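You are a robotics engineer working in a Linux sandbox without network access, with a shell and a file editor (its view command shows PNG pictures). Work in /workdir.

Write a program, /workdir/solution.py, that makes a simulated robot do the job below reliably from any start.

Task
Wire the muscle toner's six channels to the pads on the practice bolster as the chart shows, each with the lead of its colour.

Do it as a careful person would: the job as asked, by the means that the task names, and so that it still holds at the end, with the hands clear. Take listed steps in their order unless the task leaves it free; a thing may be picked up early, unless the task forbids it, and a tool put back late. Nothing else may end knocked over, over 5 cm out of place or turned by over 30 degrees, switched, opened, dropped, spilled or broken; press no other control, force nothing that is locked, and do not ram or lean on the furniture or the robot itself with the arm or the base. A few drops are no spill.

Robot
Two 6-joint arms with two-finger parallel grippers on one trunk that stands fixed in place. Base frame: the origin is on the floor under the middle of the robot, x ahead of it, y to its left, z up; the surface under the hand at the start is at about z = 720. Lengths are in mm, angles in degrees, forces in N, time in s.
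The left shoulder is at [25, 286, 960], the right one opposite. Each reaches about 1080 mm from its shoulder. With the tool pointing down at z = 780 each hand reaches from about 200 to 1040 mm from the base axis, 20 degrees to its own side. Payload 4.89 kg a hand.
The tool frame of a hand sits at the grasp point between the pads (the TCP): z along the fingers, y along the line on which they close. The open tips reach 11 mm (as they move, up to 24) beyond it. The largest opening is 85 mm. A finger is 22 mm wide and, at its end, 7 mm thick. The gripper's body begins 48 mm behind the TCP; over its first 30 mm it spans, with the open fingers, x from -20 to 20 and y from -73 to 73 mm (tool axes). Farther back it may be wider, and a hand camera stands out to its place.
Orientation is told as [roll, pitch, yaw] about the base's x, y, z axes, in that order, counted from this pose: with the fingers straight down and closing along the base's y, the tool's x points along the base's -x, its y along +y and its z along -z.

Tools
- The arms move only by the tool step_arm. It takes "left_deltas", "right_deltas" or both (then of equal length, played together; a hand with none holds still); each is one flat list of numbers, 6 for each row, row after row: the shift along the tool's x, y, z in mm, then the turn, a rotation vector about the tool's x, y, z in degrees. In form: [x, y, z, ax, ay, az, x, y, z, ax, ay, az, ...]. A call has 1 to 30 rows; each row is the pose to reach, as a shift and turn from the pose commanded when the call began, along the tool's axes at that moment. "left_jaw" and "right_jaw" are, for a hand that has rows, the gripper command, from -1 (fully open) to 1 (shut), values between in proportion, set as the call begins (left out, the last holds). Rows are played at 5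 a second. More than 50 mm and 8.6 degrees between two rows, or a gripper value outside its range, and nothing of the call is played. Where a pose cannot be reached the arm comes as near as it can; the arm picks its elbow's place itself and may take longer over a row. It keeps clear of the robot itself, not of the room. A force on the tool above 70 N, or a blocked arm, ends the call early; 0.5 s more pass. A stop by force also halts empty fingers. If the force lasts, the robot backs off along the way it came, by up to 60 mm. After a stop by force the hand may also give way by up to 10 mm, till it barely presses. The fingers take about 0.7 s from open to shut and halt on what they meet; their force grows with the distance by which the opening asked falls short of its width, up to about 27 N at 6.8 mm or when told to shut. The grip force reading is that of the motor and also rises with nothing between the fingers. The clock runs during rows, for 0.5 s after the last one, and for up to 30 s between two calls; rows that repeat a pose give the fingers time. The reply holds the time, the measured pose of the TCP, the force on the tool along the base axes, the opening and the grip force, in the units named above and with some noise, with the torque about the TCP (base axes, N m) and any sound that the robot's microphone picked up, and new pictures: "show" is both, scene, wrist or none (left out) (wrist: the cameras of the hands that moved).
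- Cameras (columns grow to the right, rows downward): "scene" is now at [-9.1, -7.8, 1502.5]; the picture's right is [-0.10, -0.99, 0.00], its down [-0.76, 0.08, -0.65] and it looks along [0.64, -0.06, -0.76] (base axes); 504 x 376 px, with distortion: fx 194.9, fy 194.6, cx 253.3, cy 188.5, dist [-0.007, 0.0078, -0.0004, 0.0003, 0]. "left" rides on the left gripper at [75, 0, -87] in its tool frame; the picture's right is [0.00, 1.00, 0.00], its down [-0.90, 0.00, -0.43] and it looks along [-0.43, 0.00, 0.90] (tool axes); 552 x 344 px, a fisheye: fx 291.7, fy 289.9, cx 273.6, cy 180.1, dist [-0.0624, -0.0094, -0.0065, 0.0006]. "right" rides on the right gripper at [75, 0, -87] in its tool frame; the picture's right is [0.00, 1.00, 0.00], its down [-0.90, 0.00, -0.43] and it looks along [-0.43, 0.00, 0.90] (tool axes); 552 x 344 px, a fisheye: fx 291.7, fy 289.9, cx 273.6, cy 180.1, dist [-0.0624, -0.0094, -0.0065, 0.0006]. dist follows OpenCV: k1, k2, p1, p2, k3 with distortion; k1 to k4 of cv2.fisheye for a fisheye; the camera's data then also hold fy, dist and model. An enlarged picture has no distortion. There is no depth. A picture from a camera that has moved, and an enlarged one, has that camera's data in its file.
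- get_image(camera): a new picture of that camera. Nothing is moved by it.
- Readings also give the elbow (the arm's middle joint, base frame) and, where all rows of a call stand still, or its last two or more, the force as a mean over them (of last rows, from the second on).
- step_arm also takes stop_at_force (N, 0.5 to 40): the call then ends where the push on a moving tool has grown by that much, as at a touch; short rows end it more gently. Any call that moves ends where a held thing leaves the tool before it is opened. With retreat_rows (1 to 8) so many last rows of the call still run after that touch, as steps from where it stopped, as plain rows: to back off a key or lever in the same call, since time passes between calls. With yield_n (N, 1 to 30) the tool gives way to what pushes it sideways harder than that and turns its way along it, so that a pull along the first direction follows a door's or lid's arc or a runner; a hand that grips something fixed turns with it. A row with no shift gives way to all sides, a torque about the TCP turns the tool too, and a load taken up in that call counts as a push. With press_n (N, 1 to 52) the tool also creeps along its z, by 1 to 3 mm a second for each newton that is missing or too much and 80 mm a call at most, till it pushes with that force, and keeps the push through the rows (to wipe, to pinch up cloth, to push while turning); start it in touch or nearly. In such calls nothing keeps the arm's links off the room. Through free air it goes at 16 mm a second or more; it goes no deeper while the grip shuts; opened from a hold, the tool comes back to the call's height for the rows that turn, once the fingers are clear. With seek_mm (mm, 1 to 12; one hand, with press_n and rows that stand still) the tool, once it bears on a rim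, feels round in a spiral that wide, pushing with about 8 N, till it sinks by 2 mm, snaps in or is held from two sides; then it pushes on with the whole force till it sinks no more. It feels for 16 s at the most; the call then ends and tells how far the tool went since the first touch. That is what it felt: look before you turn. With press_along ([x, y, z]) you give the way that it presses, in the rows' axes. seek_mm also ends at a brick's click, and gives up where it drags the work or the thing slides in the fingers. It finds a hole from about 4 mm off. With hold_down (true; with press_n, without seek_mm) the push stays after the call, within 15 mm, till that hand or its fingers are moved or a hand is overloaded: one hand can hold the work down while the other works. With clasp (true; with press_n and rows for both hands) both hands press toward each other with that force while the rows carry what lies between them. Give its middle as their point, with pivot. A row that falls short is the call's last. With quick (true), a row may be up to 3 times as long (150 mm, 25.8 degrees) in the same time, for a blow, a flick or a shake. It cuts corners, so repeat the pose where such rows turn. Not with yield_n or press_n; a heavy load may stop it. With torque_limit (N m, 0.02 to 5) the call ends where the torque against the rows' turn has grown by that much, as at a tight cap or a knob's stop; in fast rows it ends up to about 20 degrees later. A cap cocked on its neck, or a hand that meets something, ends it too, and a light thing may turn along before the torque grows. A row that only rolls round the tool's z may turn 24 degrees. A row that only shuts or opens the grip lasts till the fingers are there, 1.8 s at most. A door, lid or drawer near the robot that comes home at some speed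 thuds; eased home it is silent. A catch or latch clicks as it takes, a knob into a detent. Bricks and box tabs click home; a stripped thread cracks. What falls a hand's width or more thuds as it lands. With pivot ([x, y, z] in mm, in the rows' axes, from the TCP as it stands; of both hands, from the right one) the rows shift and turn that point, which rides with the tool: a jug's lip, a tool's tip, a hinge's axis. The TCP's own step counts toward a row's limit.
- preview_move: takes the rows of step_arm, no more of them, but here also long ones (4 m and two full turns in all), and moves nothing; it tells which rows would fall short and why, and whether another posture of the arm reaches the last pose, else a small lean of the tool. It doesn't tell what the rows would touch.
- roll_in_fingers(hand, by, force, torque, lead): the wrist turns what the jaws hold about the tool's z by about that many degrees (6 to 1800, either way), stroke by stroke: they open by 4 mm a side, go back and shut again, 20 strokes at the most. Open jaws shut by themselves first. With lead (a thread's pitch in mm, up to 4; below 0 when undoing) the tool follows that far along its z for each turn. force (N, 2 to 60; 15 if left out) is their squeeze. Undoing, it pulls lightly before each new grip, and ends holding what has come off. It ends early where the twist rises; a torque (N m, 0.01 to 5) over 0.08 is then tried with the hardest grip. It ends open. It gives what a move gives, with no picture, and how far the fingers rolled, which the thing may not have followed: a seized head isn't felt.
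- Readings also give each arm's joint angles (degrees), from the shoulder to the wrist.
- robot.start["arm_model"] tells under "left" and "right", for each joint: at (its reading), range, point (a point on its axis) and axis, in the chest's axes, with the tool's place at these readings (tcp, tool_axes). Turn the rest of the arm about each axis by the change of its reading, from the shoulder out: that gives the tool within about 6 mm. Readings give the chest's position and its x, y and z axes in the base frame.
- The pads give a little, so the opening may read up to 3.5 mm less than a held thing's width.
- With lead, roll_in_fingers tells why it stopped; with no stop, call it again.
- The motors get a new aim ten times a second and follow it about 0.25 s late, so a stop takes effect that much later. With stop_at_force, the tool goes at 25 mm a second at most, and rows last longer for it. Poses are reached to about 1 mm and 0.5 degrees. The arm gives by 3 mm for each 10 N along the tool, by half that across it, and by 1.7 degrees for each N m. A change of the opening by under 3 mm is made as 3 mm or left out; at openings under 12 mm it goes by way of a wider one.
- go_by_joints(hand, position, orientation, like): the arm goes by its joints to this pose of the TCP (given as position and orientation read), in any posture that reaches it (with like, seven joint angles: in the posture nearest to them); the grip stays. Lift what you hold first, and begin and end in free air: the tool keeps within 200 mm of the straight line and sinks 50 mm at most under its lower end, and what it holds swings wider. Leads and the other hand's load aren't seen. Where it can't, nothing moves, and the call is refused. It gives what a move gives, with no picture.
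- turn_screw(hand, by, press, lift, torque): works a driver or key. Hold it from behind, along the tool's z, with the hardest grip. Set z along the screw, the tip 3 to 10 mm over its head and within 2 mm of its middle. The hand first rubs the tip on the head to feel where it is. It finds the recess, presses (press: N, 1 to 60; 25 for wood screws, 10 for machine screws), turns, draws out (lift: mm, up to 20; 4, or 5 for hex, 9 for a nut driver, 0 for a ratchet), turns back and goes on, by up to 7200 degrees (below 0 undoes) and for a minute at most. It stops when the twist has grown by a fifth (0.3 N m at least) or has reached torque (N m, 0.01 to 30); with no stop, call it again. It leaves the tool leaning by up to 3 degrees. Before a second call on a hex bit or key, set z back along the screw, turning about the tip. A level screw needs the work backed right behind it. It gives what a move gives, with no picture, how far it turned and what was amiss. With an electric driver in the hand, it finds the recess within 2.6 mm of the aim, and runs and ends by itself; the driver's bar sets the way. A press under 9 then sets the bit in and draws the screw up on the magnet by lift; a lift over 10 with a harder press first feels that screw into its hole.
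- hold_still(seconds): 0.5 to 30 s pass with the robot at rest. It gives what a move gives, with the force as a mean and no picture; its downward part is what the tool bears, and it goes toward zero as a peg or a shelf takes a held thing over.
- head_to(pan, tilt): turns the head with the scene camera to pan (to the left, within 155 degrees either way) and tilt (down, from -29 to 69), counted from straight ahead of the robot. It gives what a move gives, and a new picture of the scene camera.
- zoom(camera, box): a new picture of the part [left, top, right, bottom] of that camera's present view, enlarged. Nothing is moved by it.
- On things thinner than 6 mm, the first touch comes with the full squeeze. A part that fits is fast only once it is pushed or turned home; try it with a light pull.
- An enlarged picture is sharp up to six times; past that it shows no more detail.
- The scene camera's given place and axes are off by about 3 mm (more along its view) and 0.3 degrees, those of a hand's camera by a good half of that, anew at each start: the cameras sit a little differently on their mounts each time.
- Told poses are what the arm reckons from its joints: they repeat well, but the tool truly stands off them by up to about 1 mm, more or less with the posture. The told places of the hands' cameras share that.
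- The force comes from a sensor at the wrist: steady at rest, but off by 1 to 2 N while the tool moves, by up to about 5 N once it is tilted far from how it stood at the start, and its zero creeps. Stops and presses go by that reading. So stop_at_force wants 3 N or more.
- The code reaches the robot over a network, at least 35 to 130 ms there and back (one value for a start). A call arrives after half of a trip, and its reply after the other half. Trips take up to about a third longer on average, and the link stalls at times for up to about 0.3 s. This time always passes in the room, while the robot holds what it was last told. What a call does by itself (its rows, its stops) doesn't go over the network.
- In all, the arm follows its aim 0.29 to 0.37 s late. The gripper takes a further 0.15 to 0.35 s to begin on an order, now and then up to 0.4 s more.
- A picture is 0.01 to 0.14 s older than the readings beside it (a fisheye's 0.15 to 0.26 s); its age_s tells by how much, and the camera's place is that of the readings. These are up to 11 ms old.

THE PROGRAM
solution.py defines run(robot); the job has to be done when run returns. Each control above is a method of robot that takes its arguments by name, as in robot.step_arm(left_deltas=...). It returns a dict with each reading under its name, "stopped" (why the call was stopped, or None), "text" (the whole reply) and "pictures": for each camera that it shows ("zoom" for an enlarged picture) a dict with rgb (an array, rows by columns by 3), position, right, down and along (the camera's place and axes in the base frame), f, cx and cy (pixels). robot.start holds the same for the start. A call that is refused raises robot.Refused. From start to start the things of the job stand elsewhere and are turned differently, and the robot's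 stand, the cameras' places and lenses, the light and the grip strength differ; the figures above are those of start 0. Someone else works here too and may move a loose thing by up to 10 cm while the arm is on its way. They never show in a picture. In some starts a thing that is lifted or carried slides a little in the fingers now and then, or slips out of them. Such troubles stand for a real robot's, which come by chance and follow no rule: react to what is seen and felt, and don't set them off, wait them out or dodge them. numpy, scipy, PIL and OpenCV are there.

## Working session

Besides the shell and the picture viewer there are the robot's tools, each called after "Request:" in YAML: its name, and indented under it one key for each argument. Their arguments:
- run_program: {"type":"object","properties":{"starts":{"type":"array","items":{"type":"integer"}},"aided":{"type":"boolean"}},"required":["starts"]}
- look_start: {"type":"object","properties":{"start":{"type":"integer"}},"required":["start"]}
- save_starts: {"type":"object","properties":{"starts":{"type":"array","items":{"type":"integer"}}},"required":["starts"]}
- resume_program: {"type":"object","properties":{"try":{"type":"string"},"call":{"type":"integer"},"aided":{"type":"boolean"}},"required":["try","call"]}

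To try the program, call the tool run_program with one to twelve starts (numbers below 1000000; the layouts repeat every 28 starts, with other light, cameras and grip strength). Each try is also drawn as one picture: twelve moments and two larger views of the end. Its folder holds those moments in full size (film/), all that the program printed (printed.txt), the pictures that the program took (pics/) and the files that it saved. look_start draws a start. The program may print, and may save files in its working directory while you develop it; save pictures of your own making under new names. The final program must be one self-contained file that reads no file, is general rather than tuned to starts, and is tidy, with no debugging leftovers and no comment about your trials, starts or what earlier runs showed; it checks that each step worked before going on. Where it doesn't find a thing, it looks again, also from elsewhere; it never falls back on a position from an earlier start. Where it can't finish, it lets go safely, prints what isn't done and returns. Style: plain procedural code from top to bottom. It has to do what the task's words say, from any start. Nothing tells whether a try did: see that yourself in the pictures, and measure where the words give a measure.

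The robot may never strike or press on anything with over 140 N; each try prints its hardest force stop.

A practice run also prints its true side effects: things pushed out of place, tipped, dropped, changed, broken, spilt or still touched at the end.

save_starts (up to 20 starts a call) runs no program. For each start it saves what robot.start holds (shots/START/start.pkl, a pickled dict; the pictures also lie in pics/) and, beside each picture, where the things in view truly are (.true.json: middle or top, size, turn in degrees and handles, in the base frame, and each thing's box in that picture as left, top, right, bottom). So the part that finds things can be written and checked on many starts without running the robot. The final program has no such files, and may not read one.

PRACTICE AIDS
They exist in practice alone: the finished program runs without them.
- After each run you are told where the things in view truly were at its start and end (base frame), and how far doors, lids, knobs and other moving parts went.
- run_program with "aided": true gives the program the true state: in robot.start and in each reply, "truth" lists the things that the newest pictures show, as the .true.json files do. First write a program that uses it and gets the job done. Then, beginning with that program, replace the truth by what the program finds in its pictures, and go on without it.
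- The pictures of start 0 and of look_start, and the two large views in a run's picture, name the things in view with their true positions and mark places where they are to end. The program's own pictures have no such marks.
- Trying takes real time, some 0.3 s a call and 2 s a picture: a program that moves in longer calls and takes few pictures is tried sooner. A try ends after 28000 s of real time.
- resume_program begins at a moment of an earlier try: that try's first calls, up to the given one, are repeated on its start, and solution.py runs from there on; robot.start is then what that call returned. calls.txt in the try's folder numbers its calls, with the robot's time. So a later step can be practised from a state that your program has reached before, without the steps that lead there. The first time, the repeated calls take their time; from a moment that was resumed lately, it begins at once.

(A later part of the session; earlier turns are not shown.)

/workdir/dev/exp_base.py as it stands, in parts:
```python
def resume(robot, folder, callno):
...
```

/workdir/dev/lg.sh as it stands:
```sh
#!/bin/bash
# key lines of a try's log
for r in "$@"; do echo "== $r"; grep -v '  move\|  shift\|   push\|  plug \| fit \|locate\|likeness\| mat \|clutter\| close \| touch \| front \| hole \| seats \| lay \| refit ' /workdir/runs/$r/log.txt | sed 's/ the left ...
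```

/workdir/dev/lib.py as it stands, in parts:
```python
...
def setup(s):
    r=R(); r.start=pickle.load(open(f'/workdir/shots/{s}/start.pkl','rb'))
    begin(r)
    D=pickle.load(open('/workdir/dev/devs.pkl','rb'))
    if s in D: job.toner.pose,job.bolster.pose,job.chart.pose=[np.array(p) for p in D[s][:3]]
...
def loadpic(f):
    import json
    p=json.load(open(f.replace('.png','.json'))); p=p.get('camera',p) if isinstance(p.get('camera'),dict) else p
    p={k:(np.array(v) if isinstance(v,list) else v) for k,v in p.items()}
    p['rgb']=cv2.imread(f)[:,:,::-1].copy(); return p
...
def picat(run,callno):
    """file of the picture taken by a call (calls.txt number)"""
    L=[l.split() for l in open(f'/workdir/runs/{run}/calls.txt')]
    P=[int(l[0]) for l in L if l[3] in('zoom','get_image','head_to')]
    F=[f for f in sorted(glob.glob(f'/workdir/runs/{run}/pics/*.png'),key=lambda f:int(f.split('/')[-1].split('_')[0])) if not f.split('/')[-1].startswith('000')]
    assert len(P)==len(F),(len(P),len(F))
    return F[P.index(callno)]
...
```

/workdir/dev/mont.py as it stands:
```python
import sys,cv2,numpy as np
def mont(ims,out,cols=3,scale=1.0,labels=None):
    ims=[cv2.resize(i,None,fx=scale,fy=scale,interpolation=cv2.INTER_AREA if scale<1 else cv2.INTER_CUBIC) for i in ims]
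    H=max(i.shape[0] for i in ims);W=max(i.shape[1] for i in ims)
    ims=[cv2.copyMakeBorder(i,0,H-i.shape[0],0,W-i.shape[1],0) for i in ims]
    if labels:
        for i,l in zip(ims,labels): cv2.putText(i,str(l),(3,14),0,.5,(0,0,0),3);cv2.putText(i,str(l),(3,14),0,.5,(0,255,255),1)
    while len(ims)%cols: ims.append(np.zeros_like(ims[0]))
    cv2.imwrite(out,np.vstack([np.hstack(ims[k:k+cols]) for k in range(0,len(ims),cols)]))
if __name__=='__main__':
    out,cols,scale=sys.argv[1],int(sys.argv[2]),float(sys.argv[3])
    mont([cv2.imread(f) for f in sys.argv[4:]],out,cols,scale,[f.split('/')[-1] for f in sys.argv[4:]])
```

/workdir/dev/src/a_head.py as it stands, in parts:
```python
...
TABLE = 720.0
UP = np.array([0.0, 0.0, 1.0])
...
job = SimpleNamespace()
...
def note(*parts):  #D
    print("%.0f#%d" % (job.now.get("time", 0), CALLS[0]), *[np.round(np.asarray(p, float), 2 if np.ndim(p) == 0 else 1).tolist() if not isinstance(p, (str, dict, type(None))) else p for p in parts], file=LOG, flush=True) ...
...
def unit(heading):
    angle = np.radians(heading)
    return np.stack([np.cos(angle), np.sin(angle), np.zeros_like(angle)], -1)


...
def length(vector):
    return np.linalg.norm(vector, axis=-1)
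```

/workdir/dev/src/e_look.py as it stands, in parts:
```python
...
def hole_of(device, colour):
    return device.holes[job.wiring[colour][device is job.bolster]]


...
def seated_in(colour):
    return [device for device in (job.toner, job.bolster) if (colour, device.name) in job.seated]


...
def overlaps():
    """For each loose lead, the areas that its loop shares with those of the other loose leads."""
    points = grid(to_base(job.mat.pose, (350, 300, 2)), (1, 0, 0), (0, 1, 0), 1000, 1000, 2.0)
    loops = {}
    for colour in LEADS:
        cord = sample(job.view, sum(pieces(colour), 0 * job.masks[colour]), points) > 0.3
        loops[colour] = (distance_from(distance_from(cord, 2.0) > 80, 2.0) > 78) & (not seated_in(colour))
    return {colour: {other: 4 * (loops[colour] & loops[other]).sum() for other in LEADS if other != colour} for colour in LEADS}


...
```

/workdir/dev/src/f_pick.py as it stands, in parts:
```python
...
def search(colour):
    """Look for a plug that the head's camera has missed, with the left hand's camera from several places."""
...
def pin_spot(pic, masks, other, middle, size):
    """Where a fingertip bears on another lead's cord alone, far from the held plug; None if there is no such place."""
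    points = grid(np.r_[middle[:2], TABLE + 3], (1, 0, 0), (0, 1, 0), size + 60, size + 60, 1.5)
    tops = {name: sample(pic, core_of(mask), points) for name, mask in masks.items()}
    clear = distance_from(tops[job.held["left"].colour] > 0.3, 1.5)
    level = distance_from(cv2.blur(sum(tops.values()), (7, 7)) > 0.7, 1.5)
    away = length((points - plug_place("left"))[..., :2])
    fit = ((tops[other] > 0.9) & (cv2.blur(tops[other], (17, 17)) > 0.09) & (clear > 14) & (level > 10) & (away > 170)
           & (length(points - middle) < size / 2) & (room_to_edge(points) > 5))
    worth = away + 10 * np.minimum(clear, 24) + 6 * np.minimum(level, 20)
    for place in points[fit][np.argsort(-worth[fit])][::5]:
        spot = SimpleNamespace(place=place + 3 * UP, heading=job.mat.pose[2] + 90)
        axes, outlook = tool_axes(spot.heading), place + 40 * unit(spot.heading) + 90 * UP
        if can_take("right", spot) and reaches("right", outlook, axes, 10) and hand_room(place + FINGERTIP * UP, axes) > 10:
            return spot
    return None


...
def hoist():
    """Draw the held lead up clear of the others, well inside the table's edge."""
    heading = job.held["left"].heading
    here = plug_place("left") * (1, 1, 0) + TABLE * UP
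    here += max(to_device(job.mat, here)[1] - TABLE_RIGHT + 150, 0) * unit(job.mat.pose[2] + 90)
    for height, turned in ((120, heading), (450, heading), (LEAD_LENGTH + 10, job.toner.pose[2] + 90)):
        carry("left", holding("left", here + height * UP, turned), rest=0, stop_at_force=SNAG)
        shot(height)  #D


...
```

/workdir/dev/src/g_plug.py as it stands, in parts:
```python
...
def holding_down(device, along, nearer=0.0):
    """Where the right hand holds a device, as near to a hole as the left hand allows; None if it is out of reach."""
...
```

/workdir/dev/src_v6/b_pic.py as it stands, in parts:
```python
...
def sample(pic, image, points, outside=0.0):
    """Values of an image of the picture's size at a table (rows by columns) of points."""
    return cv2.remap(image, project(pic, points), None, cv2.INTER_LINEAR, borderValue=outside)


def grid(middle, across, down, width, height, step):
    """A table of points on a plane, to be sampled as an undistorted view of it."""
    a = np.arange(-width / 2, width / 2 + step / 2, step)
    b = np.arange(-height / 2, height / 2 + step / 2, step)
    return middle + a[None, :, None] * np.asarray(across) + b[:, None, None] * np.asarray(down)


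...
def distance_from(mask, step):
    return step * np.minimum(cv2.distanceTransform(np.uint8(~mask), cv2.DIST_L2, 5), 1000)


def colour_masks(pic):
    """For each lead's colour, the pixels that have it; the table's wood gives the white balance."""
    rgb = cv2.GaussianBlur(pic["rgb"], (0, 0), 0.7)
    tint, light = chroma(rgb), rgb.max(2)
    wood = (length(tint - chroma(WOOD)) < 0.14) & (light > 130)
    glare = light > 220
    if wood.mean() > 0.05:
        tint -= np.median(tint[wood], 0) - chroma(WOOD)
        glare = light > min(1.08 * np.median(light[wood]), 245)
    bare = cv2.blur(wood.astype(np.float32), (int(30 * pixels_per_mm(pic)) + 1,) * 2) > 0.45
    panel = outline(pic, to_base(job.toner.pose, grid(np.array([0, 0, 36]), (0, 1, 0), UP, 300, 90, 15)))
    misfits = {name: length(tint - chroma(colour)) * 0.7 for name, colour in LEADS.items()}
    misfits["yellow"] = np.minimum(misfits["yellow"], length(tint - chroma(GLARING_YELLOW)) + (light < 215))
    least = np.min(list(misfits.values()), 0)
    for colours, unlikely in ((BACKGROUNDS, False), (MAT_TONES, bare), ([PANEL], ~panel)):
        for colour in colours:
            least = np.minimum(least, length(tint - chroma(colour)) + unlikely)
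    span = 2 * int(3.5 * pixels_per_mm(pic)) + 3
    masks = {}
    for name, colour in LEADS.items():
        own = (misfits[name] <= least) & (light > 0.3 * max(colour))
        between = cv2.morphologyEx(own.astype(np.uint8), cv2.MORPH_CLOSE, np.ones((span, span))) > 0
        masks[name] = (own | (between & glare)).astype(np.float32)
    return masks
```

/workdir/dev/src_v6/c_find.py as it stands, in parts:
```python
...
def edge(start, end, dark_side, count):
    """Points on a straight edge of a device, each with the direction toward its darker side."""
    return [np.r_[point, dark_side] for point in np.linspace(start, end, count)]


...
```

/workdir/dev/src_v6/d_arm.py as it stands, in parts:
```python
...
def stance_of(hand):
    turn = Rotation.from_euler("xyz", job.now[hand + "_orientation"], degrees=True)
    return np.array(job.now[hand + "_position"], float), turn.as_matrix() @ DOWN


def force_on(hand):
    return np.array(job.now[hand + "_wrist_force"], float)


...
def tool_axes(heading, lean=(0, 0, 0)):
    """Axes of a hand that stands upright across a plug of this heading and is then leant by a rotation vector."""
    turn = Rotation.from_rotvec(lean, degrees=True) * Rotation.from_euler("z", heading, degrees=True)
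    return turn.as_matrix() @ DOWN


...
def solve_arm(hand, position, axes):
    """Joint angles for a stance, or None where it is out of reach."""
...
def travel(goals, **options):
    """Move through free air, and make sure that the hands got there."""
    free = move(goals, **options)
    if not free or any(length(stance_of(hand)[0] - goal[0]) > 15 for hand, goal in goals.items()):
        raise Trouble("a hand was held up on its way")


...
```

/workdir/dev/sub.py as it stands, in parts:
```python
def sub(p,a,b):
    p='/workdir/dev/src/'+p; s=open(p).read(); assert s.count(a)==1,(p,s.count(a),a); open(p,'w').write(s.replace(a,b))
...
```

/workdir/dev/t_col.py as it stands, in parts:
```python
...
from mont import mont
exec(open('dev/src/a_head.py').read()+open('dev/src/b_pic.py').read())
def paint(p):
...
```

View /workdir/v/a.png

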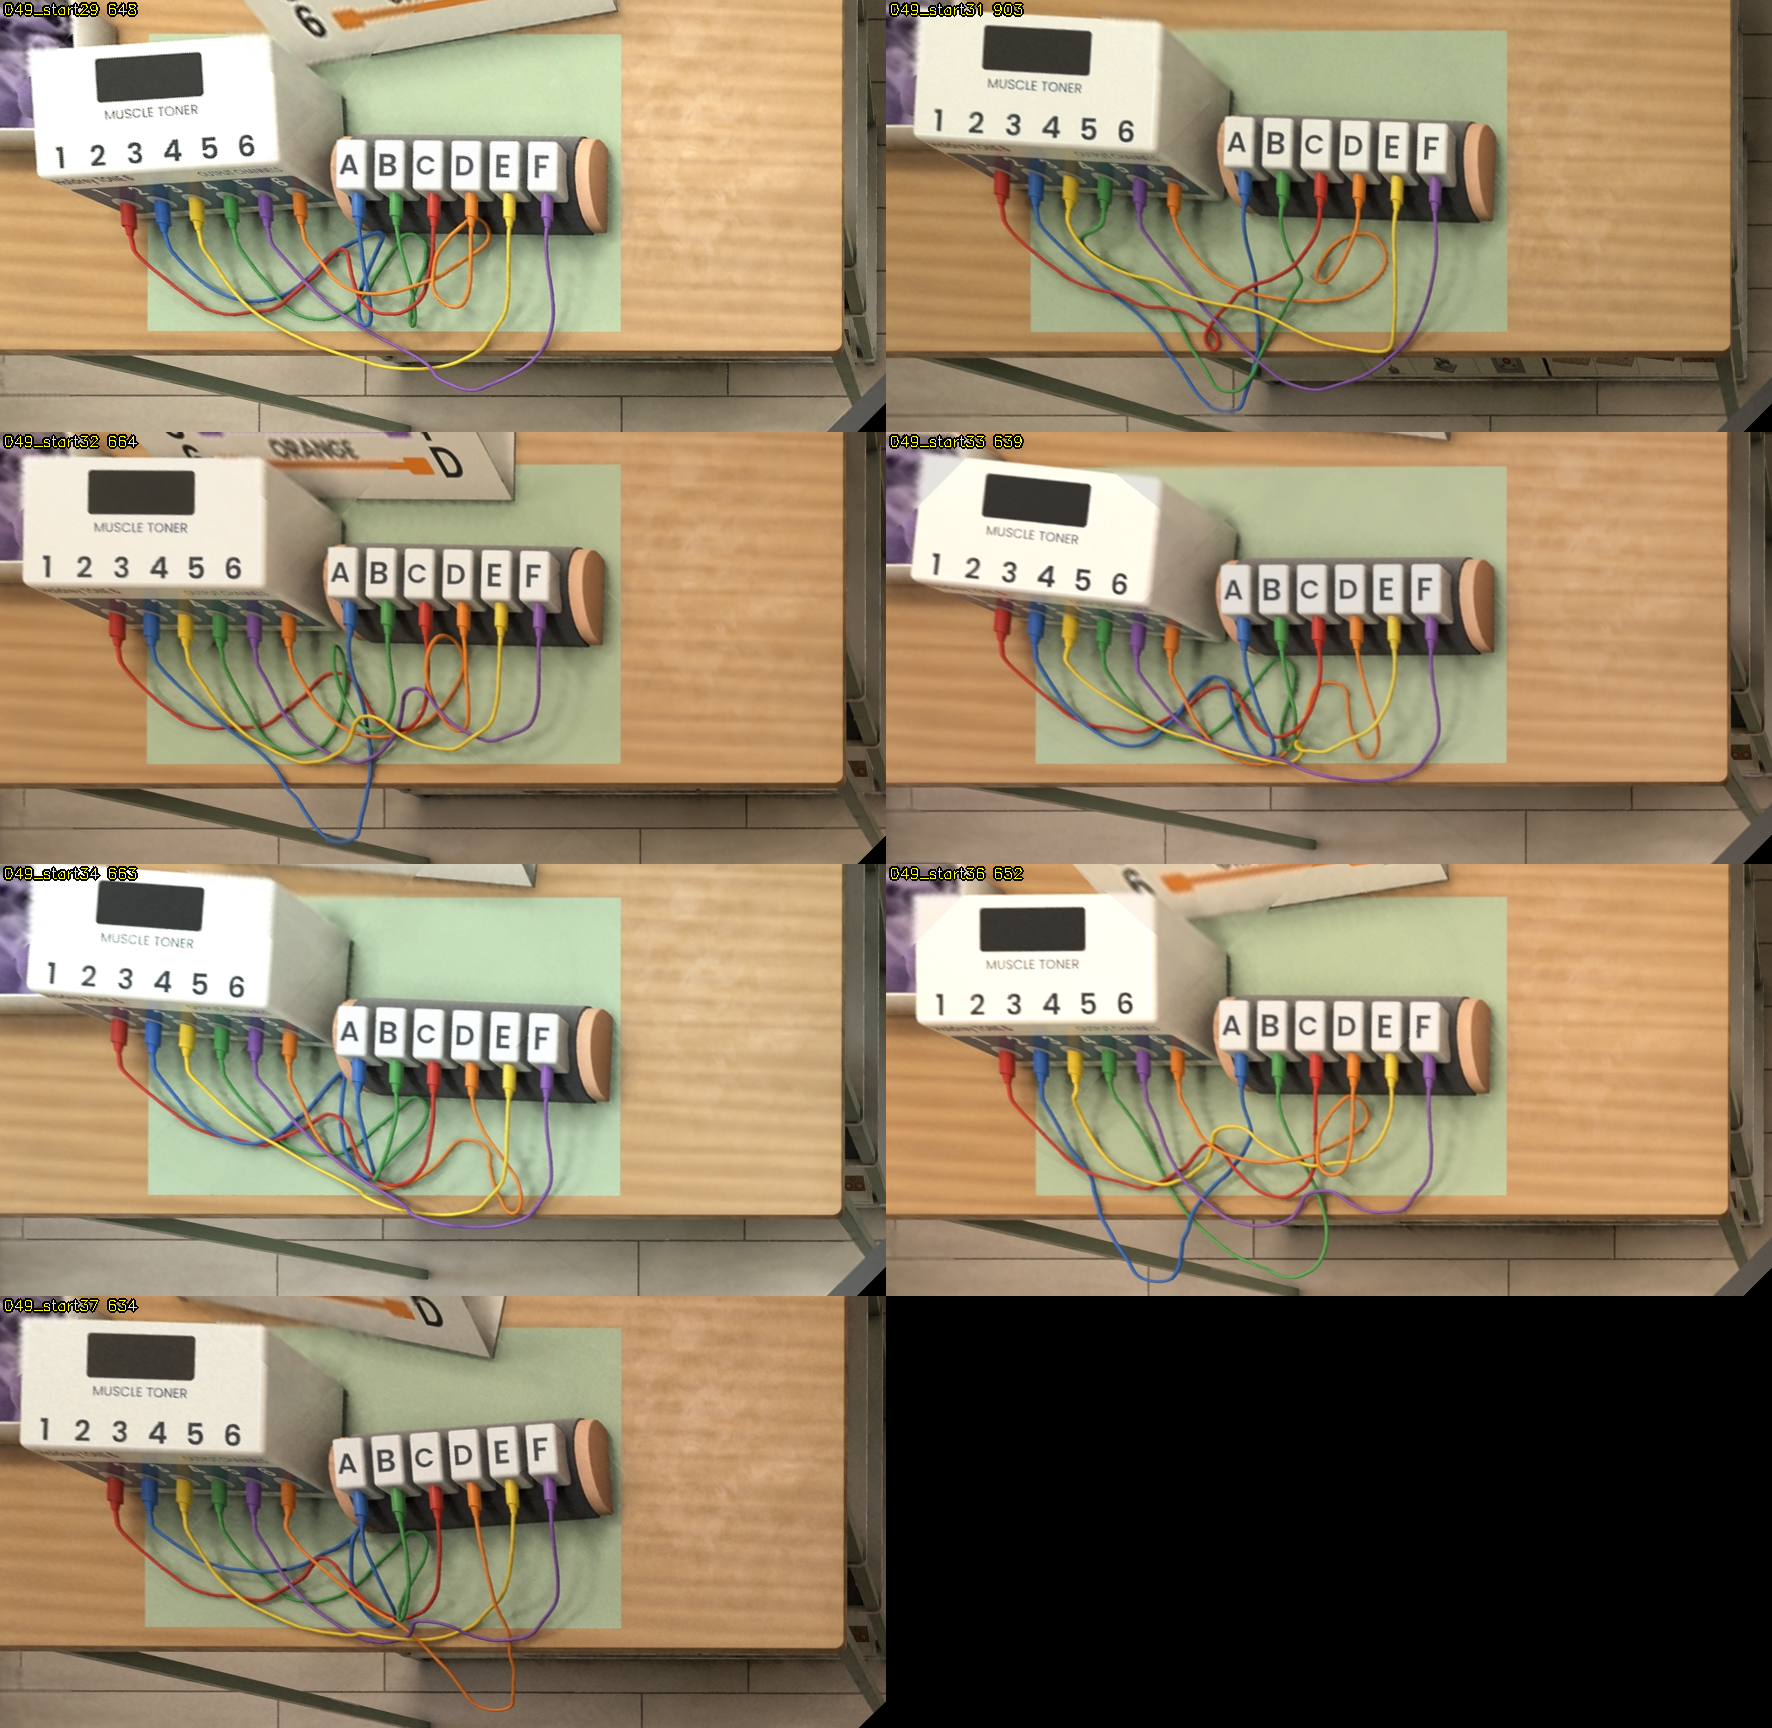

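```bash
cd /workdir && dev/lg.sh 049_start31 | grep -v 'GRIP\|START' | cut -c1-130; grep -B6 TROUBLE runs/049_start31/log.txt runs/049_start32/log.txt -h | cut -c1-200
```

```text
== 049_start31
21 PICK left green along -5.0 raised -0.8 width 12.0
22 PIN blue blue:2100 [481.8, 252.1, 6.0]
25 PIN at [36.5, 9.5, 0.0]
30 TROUBLE work_on the left hand was held up on its way
58 PICK right blue along -5.0 raised 0.1 width 12.0
81 PICK left blue along -5.0 raised -0.9 width 12.0
82 PIN green green:3496 [209.3, 143.0, 6.0]
85 PIN at [-8.5, 23.0, 0.0]
103 TAIL blue [-79.0, 156.0, 107.0, 63.0, 9.0] 0.0
123 HOME toner -64.5 1.0 w 12.0 1,-1,1/10.9 10,2,3/11.1 13,2,2/11.8 15,1,1/13.7 8,-1,-6/17.0
146 PICK left blue along -5.0 raised -0.5 width 12.3
169 HOME bolster -115.0 1.0 w 12.0 2,-0,-0/10.3 10,1,2/10.3 10,-1,2/12.2 13,1,2/14.4
191 PICK right red along -11.0 raised 0.2 width 12.3
215 PICK left green along -5.0 raised -0.7 width 12.0
216 PIN purple red:1660 yellow:820 purple:6856 orange:1040 [334.3, 169.3, 6.0]
219 PIN at [-4.0, 12.5, 0.0]
224 TROUBLE work_on the left hand was held up on its way
252 PICK right yellow along -5.0 raised 0.3 width 12.3
276 PICK left orange along -5.0 raised -1.0 width 12.3
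277 PIN red red:13532 green:1096 purple:3480 [379.7, 210.6, 6.0]
280 PIN at [-5.5, 11.0, 0.0]
298 TAIL orange [-78.0, 347.0, 101.0, 200.0, 9.0] 40.0
320 HOME toner 107.5 1.0 w 12.0 0,-0,-0/8.3 8,1,1/8.3 13,2,3/8.6 19,2,2/9.4 24,1,3/9.6 26,1,-0/12.5 33,2,-1/13.7
342 PICK left orange along -5.0 raised -0.6 width 12.0
366 HOME bolster 23.0 1.0 w 12.0 2,-0,1/8.8 8,-2,3/8.8 14,0,4/9.1 22,1,3/9.5 14,-1,-0/14.1
389 PICK right red along -5.0 raised 0.1 width 12.0
413 PICK left green along 0.0 raised -0.9 width 3.2
414 DRAWOUT green end 99.13 tether 361.3 hold [41.4, 361.9, 6.0] spot [-80.7, 229.6, 0.0]
435 PICK left green along -5.0 raised -0.2 width 12.0
436 PIN purple red:4976 yellow:412 purple:5004 [351.2, 182.7, 6.0]
439 PIN at [-7.0, 9.5, 0.0]
456 TAIL green [-113.0, 144.0, 73.0, 97.0, 8.0] 0.0
476 HOME toner 21.5 0.0 w 12.0 2,-0,0/8.7 9,1,3/8.7 17,1,2/8.8 22,3,2/10.3 30,6,1/11.6
484 HOME toner 21.5 1.0 w 6.8 1,-0,1/9.8 7,-1,1/9.8 14,-0,1/9.9 15,1,1/12.3
505 PICK left green along -5.0 raised -0.7 width 12.0
528 HOME bolster -69.0 1.0 w 12.0 2,0,1/9.3 8,-1,2/9.3 15,0,3/9.9 17,0,2/11.8 16,0,0/13.9
550 PICK left red along 0.0 raised 2.4 width 12.0
551 DRAWOUT red end 122.56 tether 326.15 hold [82.7, 293.5, 6.0] spot [-80.5, 229.8, 0.0]
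572 PICK left red along -5.0 raised -0.6 width 12.0
573 PIN purple yellow:252 purple:4048 [352.6, 191.3, 6.0]
576 PIN at [-11.5, 8.0, 0.0]
593 TAIL red [-100.0, 58.0, 89.0, 84.0, 8.0] 0.0
614 HOME toner -107.5 0.0 w 12.0 2,-1,0/9.1 11,2,2/9.2 15,2,3/9.4 23,6,2/9.7 25,3,3/13.4 25,1,-3/17.3
625 HOME toner -107.5 1.0 w 2.9 0,0,-0/9.0 7,0,-0/9.5 10,0,0/9.9 17,-0,0/10.7 18,0,0/12.5
648 PICK left red along -5.0 raised -0.6 width 12.0
672 HOME bolster -23.0 1.0 w 12.0 2,0,0/8.5 8,-0,2/8.5 15,-0,4/9.1 19,0,3/9.7 14,0,1/13.5
693 PICK left purple along -5.0 raised -0.6 width 12.0
694 PIN yellow yellow:6340 [379.1, 161.6, 6.0]
697 PIN at [-4.0, 3.5, 0.0]
715 TAIL purple [-53.0, 290.0, 127.0, 138.0, 9.0] 18.56
736 HOME toner 64.5 0.0 w 12.0 3,2,2/8.3 12,3,2/8.4 20,4,2/8.6 26,3,4/9.1 36,4,2/9.5
746 HOME toner 64.5 1.0 w 8.0 1,0,1/10.3 4,1,1/10.4 12,1,1/10.4 16,-0,0/11.1 22,0,0/12.0 17,1,1/16.2
768 PICK left purple along -5.0 raised -0.5 width 12.0
790 HOME bolster 115.0 1.0 w 12.0 2,1,1/9.4 8,-1,3/9.4 14,-1,3/10.2 14,1,2/12.7
811 PICK left yellow along -5.0 raised -1.2 width 12.3
812 PIN red None
824 TAIL yellow [-116.0, 191.0, 69.0, 105.0, 9.0] 0.0
845 HOME toner -21.5 1.0 w 12.0 3,-1,1/8.2 10,2,3/8.3 14,1,2/8.6 19,2,3/9.6 24,2,2/10.2 26,3,0/14.5
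867 PICK left yellow along -5.0 raised -0.6 width 12.0
890 HOME bolster 69.0 1.0 w 12.0 1,0,1/8.9 8,-0,3/8.8 14,1,2/9.3 21,-1,3/9.3 16,-1,1/13.6
51#26   move right [891.0, -514.0, 762.0] off [-0.3, 0.2, 0.2] [-0.0, -0.0, 45.0] F [0.4, 0.4, -0.1] w 0.0 j7 -60.4 
52#27   shift right [-0.0, -0.0, -28.0] at [890.5, -513.4, 747.6] F [-0.3, 0.1, 1.2] w 0.0 stopped in row 5 (right hand): the force on the tool changed by as much as was asked; the commanded pose now 
52#27 touch [-0.2, 0.3, 0.6]
54#28   shift right [0.0, 0.0, 0.0] at [890.6, -513.4, 747.1] F [-3.7, 0.8, 12.9] w 0.0 
59#29   move left [526.0, -252.0, 859.0] off [0.0, -0.1, -0.2] [0.0, 0.0, 142.0] F [0.1, -0.4, -0.3] w 12.0 j7 -172.2 
67#30   move left [524.0, -249.0, 1190.0] off [1.3, -0.9, -155.9] [2.0, 5.0, 142.0] F [-0.4, 0.3, -0.4] w 12.0 j7 -172.1 left hand out of reach, approached as far as the arm can: row 6 (row 6: the arm
67#30 TROUBLE work_on the left hand was held up on its way
--
460#220   move right [810.0, -346.0, 762.0] off [0.0, -0.1, -0.1] [-0.0, 0.0, 45.0] F [1.1, -0.3, -0.4] w 0.0 j7 -49.5 
462#221   shift right [-0.0, -0.0, -28.0] at [810.5, -346.3, 747.8] F [0.7, -0.3, 0.8] w 0.0 stopped in row 6 (right hand): the force on the tool changed by as much as was asked; the commanded pose no
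462#221 touch [0.1, -0.1, 0.8]
464#222   shift right [0.0, 0.0, 0.0] at [810.5, -346.2, 747.4] F [-3.0, -0.6, 11.9] w 0.0 
469#223   move left [514.0, -241.0, 859.0] off [0.0, -0.0, -0.1] [-0.0, 0.0, -44.0] F [-0.7, -0.1, 0.6] w 12.0 j7 1.6 
479#224   move left [513.0, -239.0, 1187.0] off [0.4, -0.3, -93.2] [-1.0, -7.0, -44.0] F [-1.1, -0.3, -0.1] w 12.0 j7 1.8 left hand out of reach, approached as far as the arm can: row 8 (row 8: the ar
479#224 TROUBLE work_on the left hand was held up on its way
--
986#439   shift right [-0.0, -0.0, -28.0] at [932.9, -364.4, 747.6] F [-0.1, 0.3, 1.7] w 0.0 stopped in row 6 (right hand): the force on the tool changed by as much as was asked; the commanded pose no
986#439 touch [0.3, 0.4, 0.6]
988#440   shift right [0.0, 0.0, 0.0] at [933.2, -364.4, 747.1] F [-3.4, -0.1, 11.6] w 0.0 
992#441   move left [727.0, -135.0, 859.0] off [0.2, 0.3, 0.1] [-0.0, 0.0, 140.0] F [1.0, -0.3, -1.3] w 11.9 j7 170.7 
995#442   move left [722.0, -131.0, 1190.0] off [5.9, -5.1, -288.3] [0.0, 3.0, 140.0] F [2.8, -2.4, -3.5] w 11.9 j7 170.5 stopped in row 2 (left hand): the force on the tool changed by as much as was 
997#443   shift left [-0.2, 0.5, -20.0] at [725.9, -134.8, 882.1] F [0.5, -0.2, -1.0] w 11.9 
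997#443 TROUBLE work_on the left hand was held up on its way
```

```bash
cd /workdir && grep -h 'out of reach' runs/04[5-9]*/log.txt | cut -c1-300; cat > dev/x.py <<'E'
exec(open('/workdir/dev/lib.py').read())
setup(1)
fs=[picat('049_start31',31),picat('049_start31',225),picat('049_start32',444),picat('048_start35',474)]
mont([cv2.imread(f) for f in fs],'/workdir/v/a.png',2,1.7)
E
python dev/x.py
```

```text
1417#535   shift left [0.0, 0.0, 0.0] at [981.4, 478.9, 774.8] F [0.1, 1.4, -1.0] w 11.9 left hand out of reach, approached as far as the arm can: row 2 (row 2: joint 3 at its end (1 is at the should
1417#535 START red toner depth -0.83 u 1.22 z -0.02 snap 0.0 left hand out of reach, approached as far as the arm can: row 2 (row 2: joint 3 at its end (1 is at the should
1432#538   shift left [0.0, 0.0, 0.0] at [981.3, 479.4, 778.3] F [0.6, 0.5, -0.5] w 11.9 left hand out of reach, approached as far as the arm can: row 2 (row 2: joint 3 at its end (1 is at the should
1432#538 START red toner depth -1.26 u 0.95 z 3.48 snap 0.0 left hand out of reach, approached as far as the arm can: row 2 (row 2: joint 3 at its end (1 is at the should
1448#541   shift left [0.0, 0.0, 0.0] at [981.6, 479.6, 771.7] F [-0.1, 0.1, -0.9] w 11.9 left hand out of reach, approached as far as the arm can: row 2 (row 2: joint 3 at its end (1 is at the should
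1448#541 START red toner depth -1.2 u 0.6 z -3.12 snap 0.0 left hand out of reach, approached as far as the arm can: row 2 (row 2: joint 3 at its end (1 is at the should
1489#560   shift left [0.0, 0.0, 0.0] at [983.2, 479.0, 771.9] F [0.2, 0.7, -0.8] w 11.9 left hand out of reach, approached as far as the arm can: row 2 (row 2: joint 3 at its end (1 is at the should
1489#560 START red toner depth -1.93 u 0.84 z -0.37 snap 0.0 left hand out of reach, approached as far as the arm can: row 2 (row 2: joint 3 at its end (1 is at the should
1506#564   shift left [0.0, 0.0, 0.0] at [982.4, 479.3, 775.9] F [0.2, 0.4, -1.2] w 11.9 left hand out of reach, approached as far as the arm can: row 2 (row 2: joint 3 at its end (1 is at the should
1506#564 START red toner depth -2.69 u 1.24 z 3.63 snap 0.0 left hand out of reach, approached as far as the arm can: row 2 (row 2: joint 3 at its end (1 is at the should
1522#567   shift left [0.0, 0.0, 0.0] at [982.9, 478.9, 768.9] F [-0.4, 0.8, -0.4] w 11.9 left hand out of reach, approached as far as the arm can: row 2 (row 2: joint 3 at its end (1 is at the should
1522#567 START red toner depth -2.06 u 1.15 z -3.37 snap 0.0 left hand out of reach, approached as far as the arm can: row 2 (row 2: joint 3 at its end (1 is at the should
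1565#588   shift left [0.0, 0.0, 0.0] at [985.8, 476.9, 770.8] F [0.6, 5.6, 1.0] w 11.9 left hand out of reach, approached as far as the arm can: row 2 (row 2: joint 3 at its end (1 is at the should
1565#588 START red toner depth 1.23 u 0.2 z 0.63 snap 0.0 left hand out of reach, approached as far as the arm can: row 2 (row 2: joint 3 at its end (1 is at the should
1582#593   shift left [0.0, 0.0, 0.0] at [984.7, 477.9, 771.5] F [-0.7, 3.8, -2.3] w 11.9 left hand out of reach, approached as far as the arm can: row 2 (row 2: joint 3 at its end (1 is at the should
1582#593 START red toner depth -0.29 u 0.39 z 1.3 snap 0.0 left hand out of reach, approached as far as the arm can: row 2 (row 2: joint 3 at its end (1 is at the should
1599#596   shift left [0.0, 0.0, 0.0] at [987.4, 476.5, 766.1] F [0.0, 4.1, -0.7] w 11.9 left hand out of reach, approached as far as the arm can: row 2 (row 2: joint 3 at its end (1 is at the should | the left tool went since the first touch: [3.2, -3.0, -0.9]
1599#596 START red toner depth 2.69 u -0.69 z -4.03 snap 0.0 left hand out of reach, approached as far as the arm can: row 2 (row 2: joint 3 at its end (1 is at the should | the lef
67#30   move left [524.0, -249.0, 1190.0] off [1.3, -0.9, -155.9] [2.0, 5.0, 142.0] F [-0.4, 0.3, -0.4] w 12.0 j7 -172.1 left hand out of reach, approached as far as the arm can: row 6 (row 6: the arm would meet the other arm; shor
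479#224   move left [513.0, -239.0, 1187.0] off [0.4, -0.3, -93.2] [-1.0, -7.0, -44.0] F [-1.1, -0.3, -0.1] w 12.0 j7 1.8 left hand out of reach, approached as far as the arm can: row 8 (row 8: the arm would meet the other arm; shor
```

View /workdir/v/a.png

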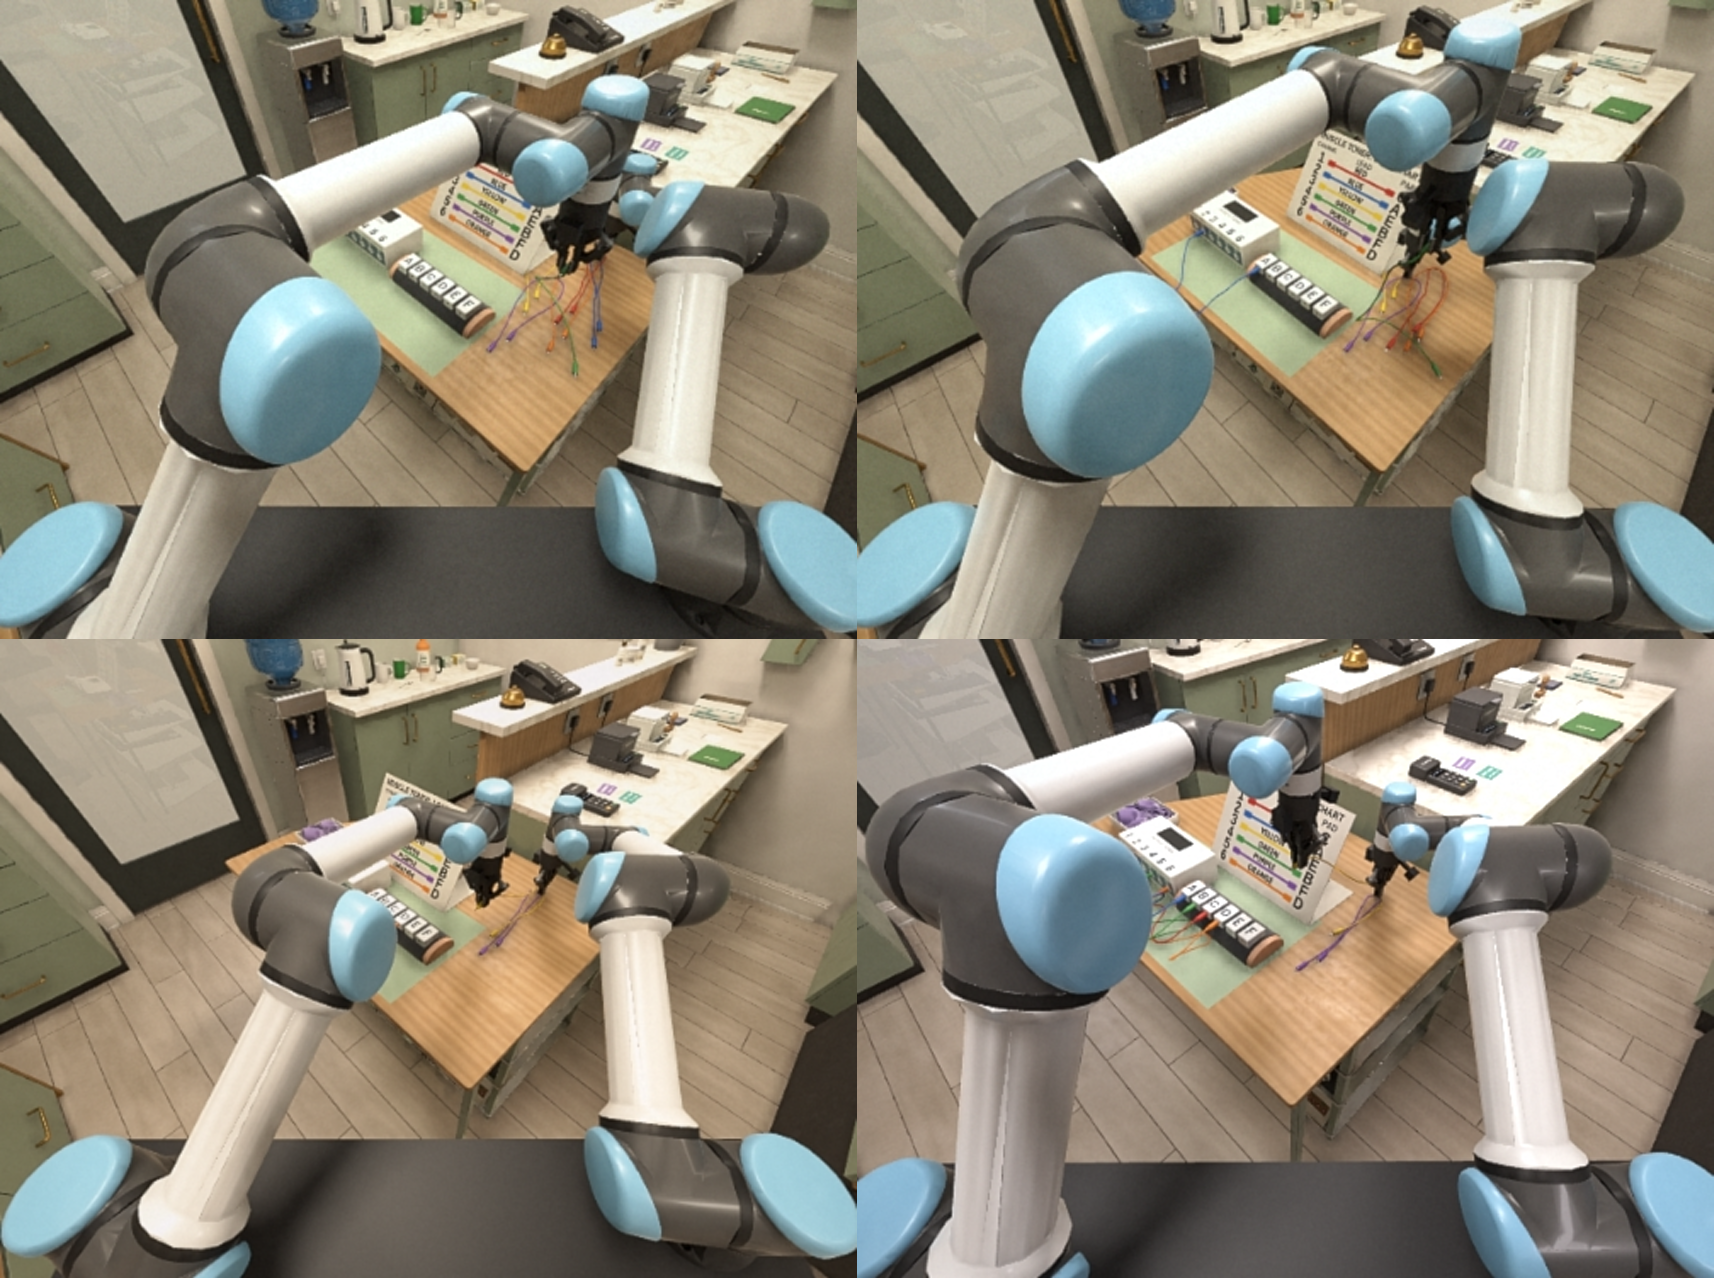

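```bash
cd /workdir && cat > dev/x.py <<'E'
exec(open('/workdir/dev/lib.py').read())
setup(1)
def elbow(hand,ang):
    arm=job.arms[hand]
    turns = Rotation.from_rotvec(arm.axis * (ang - arm.at)[:, None], degrees=True).as_matrix()
    turn, shift, points = np.eye(3), np.zeros(3), []
    for point, axis, own in zip(arm.point, arm.axis, turns):
        points.append(turn @ point + shift)
        shift, turn = shift + turn @ (point - own @ point), turn @ own
    return points
print(np.round(elbow('right',job.arms['right'].at)), job.now['right_elbow'])
rows=[]
for r in sorted(glob.glob('/workdir/runs/04[0-9]_start*')+glob.glob('/workdir/runs/03[0-9]_start*')):
    try: L=open(r+'/log.txt').read().splitlines()
    except: continue
    for i,l in enumerate(L):
        if 'PIN at [' in l:
            seg=L[i:i+12]
            pr=[re.search(r'move right \[(.*?)\]',s) for s in seg]; pr=[np.array(eval(m.group(1))) for m in pr if m][0]
            ml=[s for s in seg if 'move left' in s]
            if len(ml)<2: continue
            pl=np.array(eval(re.search(r'move left \[(.*?)\]',ml[1]).group(1)))
            yaw=re.findall(r'\[(.*?)\]',ml[1])[2]
            a=solve_arm('right',pr,tool_axes(45))
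            if a is None: continue
            P=elbow('right',a); e=P[2]
            rows.append((length((e-pl)[:2]),r[-12:],pr,pl,e.round(),yaw,ml[1].split('j7')[1][8:60]))
for r in sorted(rows,key=lambda r:r[0])[:22]: print(round(r[0]),*r[1:])
print(len(rows)); 
for r in rows:
    if 'stopped' in r[-1]: print(r)
E
python dev/x.py
```

```text
[[  60. -420.  960.]
 [ 109. -291.  960.]
 [  41. -406. 1384.]
 [ 393. -539. 1275.]
 [ 439. -421. 1275.]
 [ 532. -456. 1175.]] [41.1, -405.1, 1384.0]
229 /049_start31 [ 740. -226.  762.] [ 461. -183. 1189.] [ 357. -387. 1262.] -0.0, 0.0, 164.0 
238 /049_start31 [ 810. -346.  762.] [ 513. -239. 1187.] [ 384. -439. 1235.] -1.0, -7.0, -44.0 t hand out of reach, approached as far as the arm ca
257 /049_start31 [ 808. -409.  762.] [ 560. -284. 1190.] [ 378. -466. 1238.] 9.0, 18.0, 153.0 
285 /049_start31 [ 891. -514.  762.] [ 524. -249. 1190.] [ 418. -513. 1170.] 2.0, 5.0, 142.0 left hand out of reach, approached as far as the arm
306 /049_start31 [ 845. -383.  762.] [ 587. -213. 1189.] [ 400. -456. 1212.] 5.0, 14.0, 149.0 
321 /048_start47 [ 829. -299.  762.] [ 612. -179. 1189.] [ 398. -419. 1218.] 3.0, 10.0, 151.0 
322 /049_start36 [ 799. -436.  762.] [ 617. -269. 1190.] [ 371. -478. 1244.] 8.0, 24.0, 148.0 
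338 /049_start32 [ 831. -208.  762.] [ 539.  -67. 1189.] [ 407. -378. 1202.] 0.0, 0.0, 138.0 
341 /049_start29 [ 863. -390.  762.] [ 564. -155. 1189.] [ 410. -459. 1199.] 0.0, 5.0, 133.0 
341 /048_start47 [ 831. -344.  762.] [ 565. -143. 1189.] [ 395. -439. 1221.] -0.0, 0.0, 150.0 
347 /048_start35 [ 837. -249.  762.] [ 598. -107. 1189.] [ 407. -397. 1205.] 0.0, -0.0, 108.0 
349 /049_start37 [ 900. -392.  762.] [ 615. -164. 1189.] [ 430. -460. 1166.] -1.0, 10.0, 128.0 
356 /042_start17 [ 913. -430.  762.] [ 643. -188. 1190.] [ 435. -477. 1153.] 6.0, 19.0, 152.0 
361 /049_start33 [ 782. -382.  762.] [ 554. -146. 1189.] [ 366. -454. 1253.] 0.0, 0.0, 132.0 
365 /049_start37 [ 766. -347.  762.] [ 571. -142. 1190.] [ 360. -440. 1261.] -0.0, 4.0, 132.0 
367 /048_start28 [ 575. -351.  762.] [ 433. -117.  762.] [ 255. -438. 1337.] 0.0, 0.0, 41.0 
369 /049_start29 [ 930. -446.  762.] [ 612. -156. 1190.] [ 444. -485. 1132.] -1.0, 10.0, 132.0 
373 /042_start16 [ 861. -186.  762.] [ 659.  -78. 1190.] [ 425. -368. 1172.] 0.0, 5.0, 143.0 
373 /049_start29 [ 837. -529.  762.] [ 505. -164. 1189.] [ 387. -518. 1214.] -0.0, 0.0, 108.0 
373 /048_start45 [ 822. -507.  762.] [ 616. -219. 1190.] [ 380. -508. 1226.] 1.0, 20.0, 133.0 
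376 /048_start47 [ 729. -267.  762.] [ 513.  -68. 1189.] [ 347. -405. 1273.] 0.0, 0.0, -160.0 
377 /049_start36 [ 792. -440.  762.] [ 554. -152. 1189.] [ 367. -479. 1248.] 0.0, -0.0, 149.0 
49
```

```bash
cd /workdir && grep -n 'PIN' runs/049_start32/log.txt runs/048_start35/log.txt | cut -c1-150; cat > dev/x1.py <<'E'
exec(open('/workdir/dev/lib.py').read())
setup(1)
ims=[]
for r,c,sp in (('049_start32',437,(933.2,-364.4)),('048_start35',467,(879.7,-260.6))):
    p=loadpic(picat(r,c)); G=grid(np.r_[sp,723],unit(-135),-unit(-45),160,260,0.35)
    im=sample(p,p['rgb'],G)[:,:,::-1].copy(); h,w=im.shape[:2]
    cv2.rectangle(im,(w//2-31,h//2-20),(w//2+31,h//2+20),(0,0,0),1); ims.append(im)
mont(ims,'/workdir/v/a.png',2,1)
E
python dev/x1.py
```

```text
runs/049_start32/log.txt:36:42#22 PIN orange purple:140 orange:832 [295.5, 166.6, 6.0]
runs/049_start32/log.txt:39:50#25 PIN at [-2.5, 12.5, 0.0]
runs/049_start32/log.txt:170:288#127 PIN red None
runs/049_start32/log.txt:293:502#226 PIN red None
runs/049_start32/log.txt:413:729#327 PIN yellow yellow:6204 purple:4872 [496.5, 199.8, 6.0]
runs/049_start32/log.txt:415:736#329 PIN at [0.5, -2.5, 0.0]
runs/049_start32/log.txt:537:974#434 PIN purple purple:4856 [469.4, 197.2, 6.0]
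runs/049_start32/log.txt:540:982#437 PIN at [2.0, 3.5, 0.0]
runs/049_start32/log.txt:581:1051#471 PIN yellow yellow:2824 [436.1, 310.0, 6.0]
runs/049_start32/log.txt:584:1059#474 PIN at [-1.0, -1.0, 0.0]
runs/049_start32/log.txt:698:1291#575 PIN red None
runs/048_start35/log.txt:51:83#37 PIN red None
runs/048_start35/log.txt:185:308#142 PIN orange purple:176 orange:264 [489.3, 327.0, 6.0]
runs/048_start35/log.txt:188:316#145 PIN at [-1.0, -7.0, 0.0]
runs/048_start35/log.txt:330:562#261 PIN orange orange:1196 [488.5, 319.2, 6.0]
runs/048_start35/log.txt:333:570#264 PIN at [-2.5, -10.0, 0.0]
runs/048_start35/log.txt:457:809#367 PIN red None
runs/048_start35/log.txt:570:1026#464 PIN purple purple:4324 [408.6, 214.4, 6.0]
runs/048_start35/log.txt:573:1036#467 PIN at [0.5, -7.0, 0.0]
runs/048_start35/log.txt:614:1113#501 PIN yellow yellow:1656 [411.8, 142.3, 6.0]
runs/048_start35/log.txt:643:1152#525 PIN purple purple:2804 [365.5, 227.8, 6.0]
runs/048_start35/log.txt:646:1160#528 PIN at [-2.5, -16.0, 0.0]
runs/048_start35/log.txt:761:1382#630 PIN red None
```

View /workdir/v/a.png

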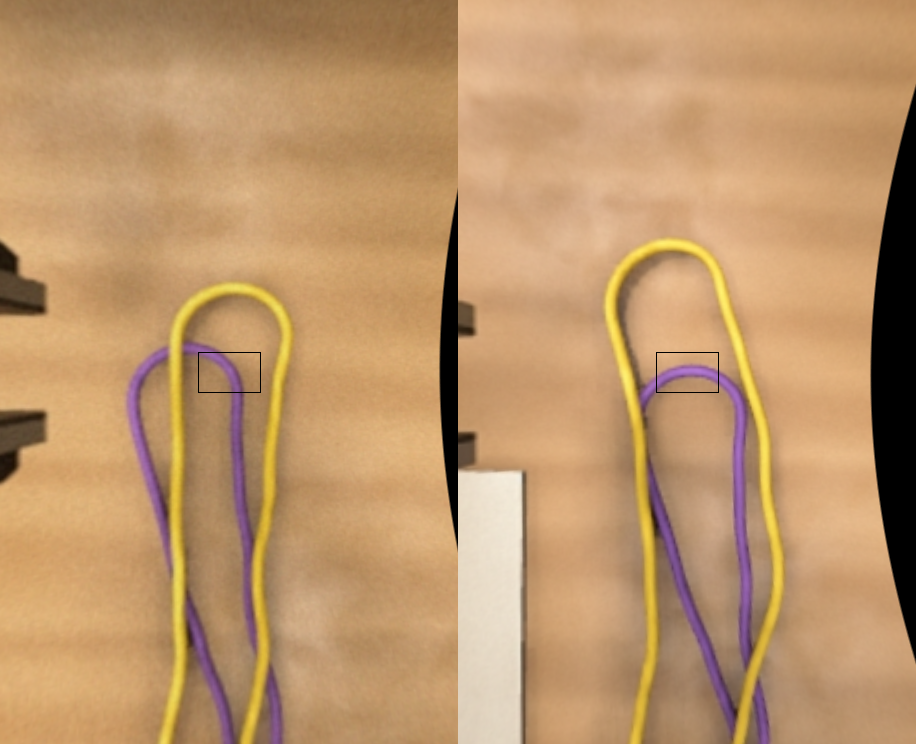

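```bash
cd /workdir && cat > dev/x1.py <<'E'
exec(open('/workdir/dev/sub.py').read())
sub('b_pic.py','''def colour_masks(pic):''','''def loop_of(cord, width, step):
    """A cord's mask with its loops filled in, up to a width."""
    return distance_from(distance_from(cord, step) > width / 2, step) > width / 2 - step


def colour_masks(pic):''')
sub('e_look.py','(distance_from(distance_from(cord, 2.0) > 80, 2.0) > 78) & (not seated_in(colour))','loop_of(cord, 160, 2.0) & (not seated_in(colour))')
sub('f_pick.py','''    """Where a fingertip bears on another lead's cord alone, far from the held plug; None if there is no such place."""
    points = grid(np.r_[middle[:2], TABLE + 3], (1, 0, 0), (0, 1, 0), size + 60, size + 60, 1.5)''','''    """Where a fingertip bears on another lead's cord alone, outside the held lead's loop; None if there is no such place."""
    points = grid(np.r_[middle[:2], TABLE + 3], (1, 0, 0), (0, 1, 0), size + 200, size + 200, 1.5)''')
sub('f_pick.py','''distance_from(tops[job.held["left"].colour] > 0.3, 1.5)''','''distance_from(loop_of(tops[job.held["left"].colour] > 0.3, 100, 1.5), 1.5)''')
sub('f_pick.py','(clear > 14)','(clear > 13)')
sub('f_pick.py','''    """Draw the held lead up clear of the others, well inside the table's edge."""''','''    """Draw the held lead up clear of the others, well inside the table's edge and wide of the right elbow."""''')
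sub('f_pick.py','''    for height, turned in ((120, heading)''','''    away = (here - job.now["right_elbow"] - (0, 135, 0)) * (1, 1, 0)
    here += max(255 / length(away) - 1, 0) * away
    for height, turned in ((120, heading)''')
E
python dev/x1.py; cat dev/exp.sh; cat dev/exp_base.py; cat dev/e19.py
```

```text
#!/bin/bash
# exp.sh FILE TRY CALL
cd /workdir; python - "$@" <<'P'
import sys,glob,pickle
f,t,c=sys.argv[1],sys.argv[2],int(sys.argv[3])
exec(open('dev/lib.py').read())
st=None
with open(f'runs/{t}/state.pkl','rb') as h:
    while True:
        try: n,s=pickle.load(h)
        except EOFError: break
        if n<=c+1: st=s
s=int(t.split('start')[1]); 
try: setup(s)
except Exception: setup(0)
st['arms']=job.arms
out=''.join(open(x).read() for x in sorted(glob.glob('dev/src/[a-z]_*.py')))+'\nSTATE=%r\nCALLNO=%d\n'%(pickle.dumps(st),c)+open('dev/exp_base.py').read()+open(f).read()
open('solution.py','w').write(out)
P


def resume(robot, folder, callno):
    import pickle
    begin_ = dict(robot.start)
    job.robot, job.now = robot, robot.start
    job.toner, job.bolster, job.chart, job.mat = toner_model(), bolster_model(), chart_model(), mat_model()
    state = pickle.loads(STATE)
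    for k, v in state.items():
        if k in ("toner", "bolster", "chart", "mat"):
            getattr(job, k).pose = v
        else:
            setattr(job, k, v)
    job.failures = dict.fromkeys(LEADS, 0)
    CALLS[0] = callno
    call("hold_still", seconds=0.5)
def run(robot):
    resume(robot, "", CALLNO)
    look_over_table()
    for _ in range(2):
        for c in LEADS:
            if c != "red": job.failures[c] = ATTEMPTS
        attempt(work_on, *next_lead())
        park(*HANDS); look_over_table()
```

```bash
cd /workdir && cat > dev/e20.py <<'E'
def run(robot):
    resume(robot, "", CALLNO)
    colour = job.held["left"].colour
    for mode in ("old", "pos") * 6:
        position, axes = holding_down(job.bolster, hole_of(job.bolster, colour)[1])
        travel({"right": (position + 15 * UP, axes)}, step=20, rest=2, jaws={"right": 10})
        shift("right", -28 * UP, rows=6, rest=0, stop_at_force=5)
        note("MODE", mode)
        if mode == "old":
            for push in (14, 32, 50):
                shift("right", np.zeros(3), rest=6, press_n=push, press_along=(-UP @ axes).tolist(), hold_down=True)
        else:
            for _ in range(5):
                missing = 50 - force_on("right")[2]
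                if missing < 4: break
                shift("right", -min(missing / 6, 4) * UP, rows=4, rest=2)
        shift("left", 5 * UP); note("R", force_on("right"), stance_of("right")[0])
        shift("left", -5 * UP, stop_at_force=8); note("R", force_on("right"), stance_of("right")[0])
        shift("right", 25 * UP, rows=3)
E
dev/exp.sh dev/e20.py 049_start32 192
```

```text
(no output)
```

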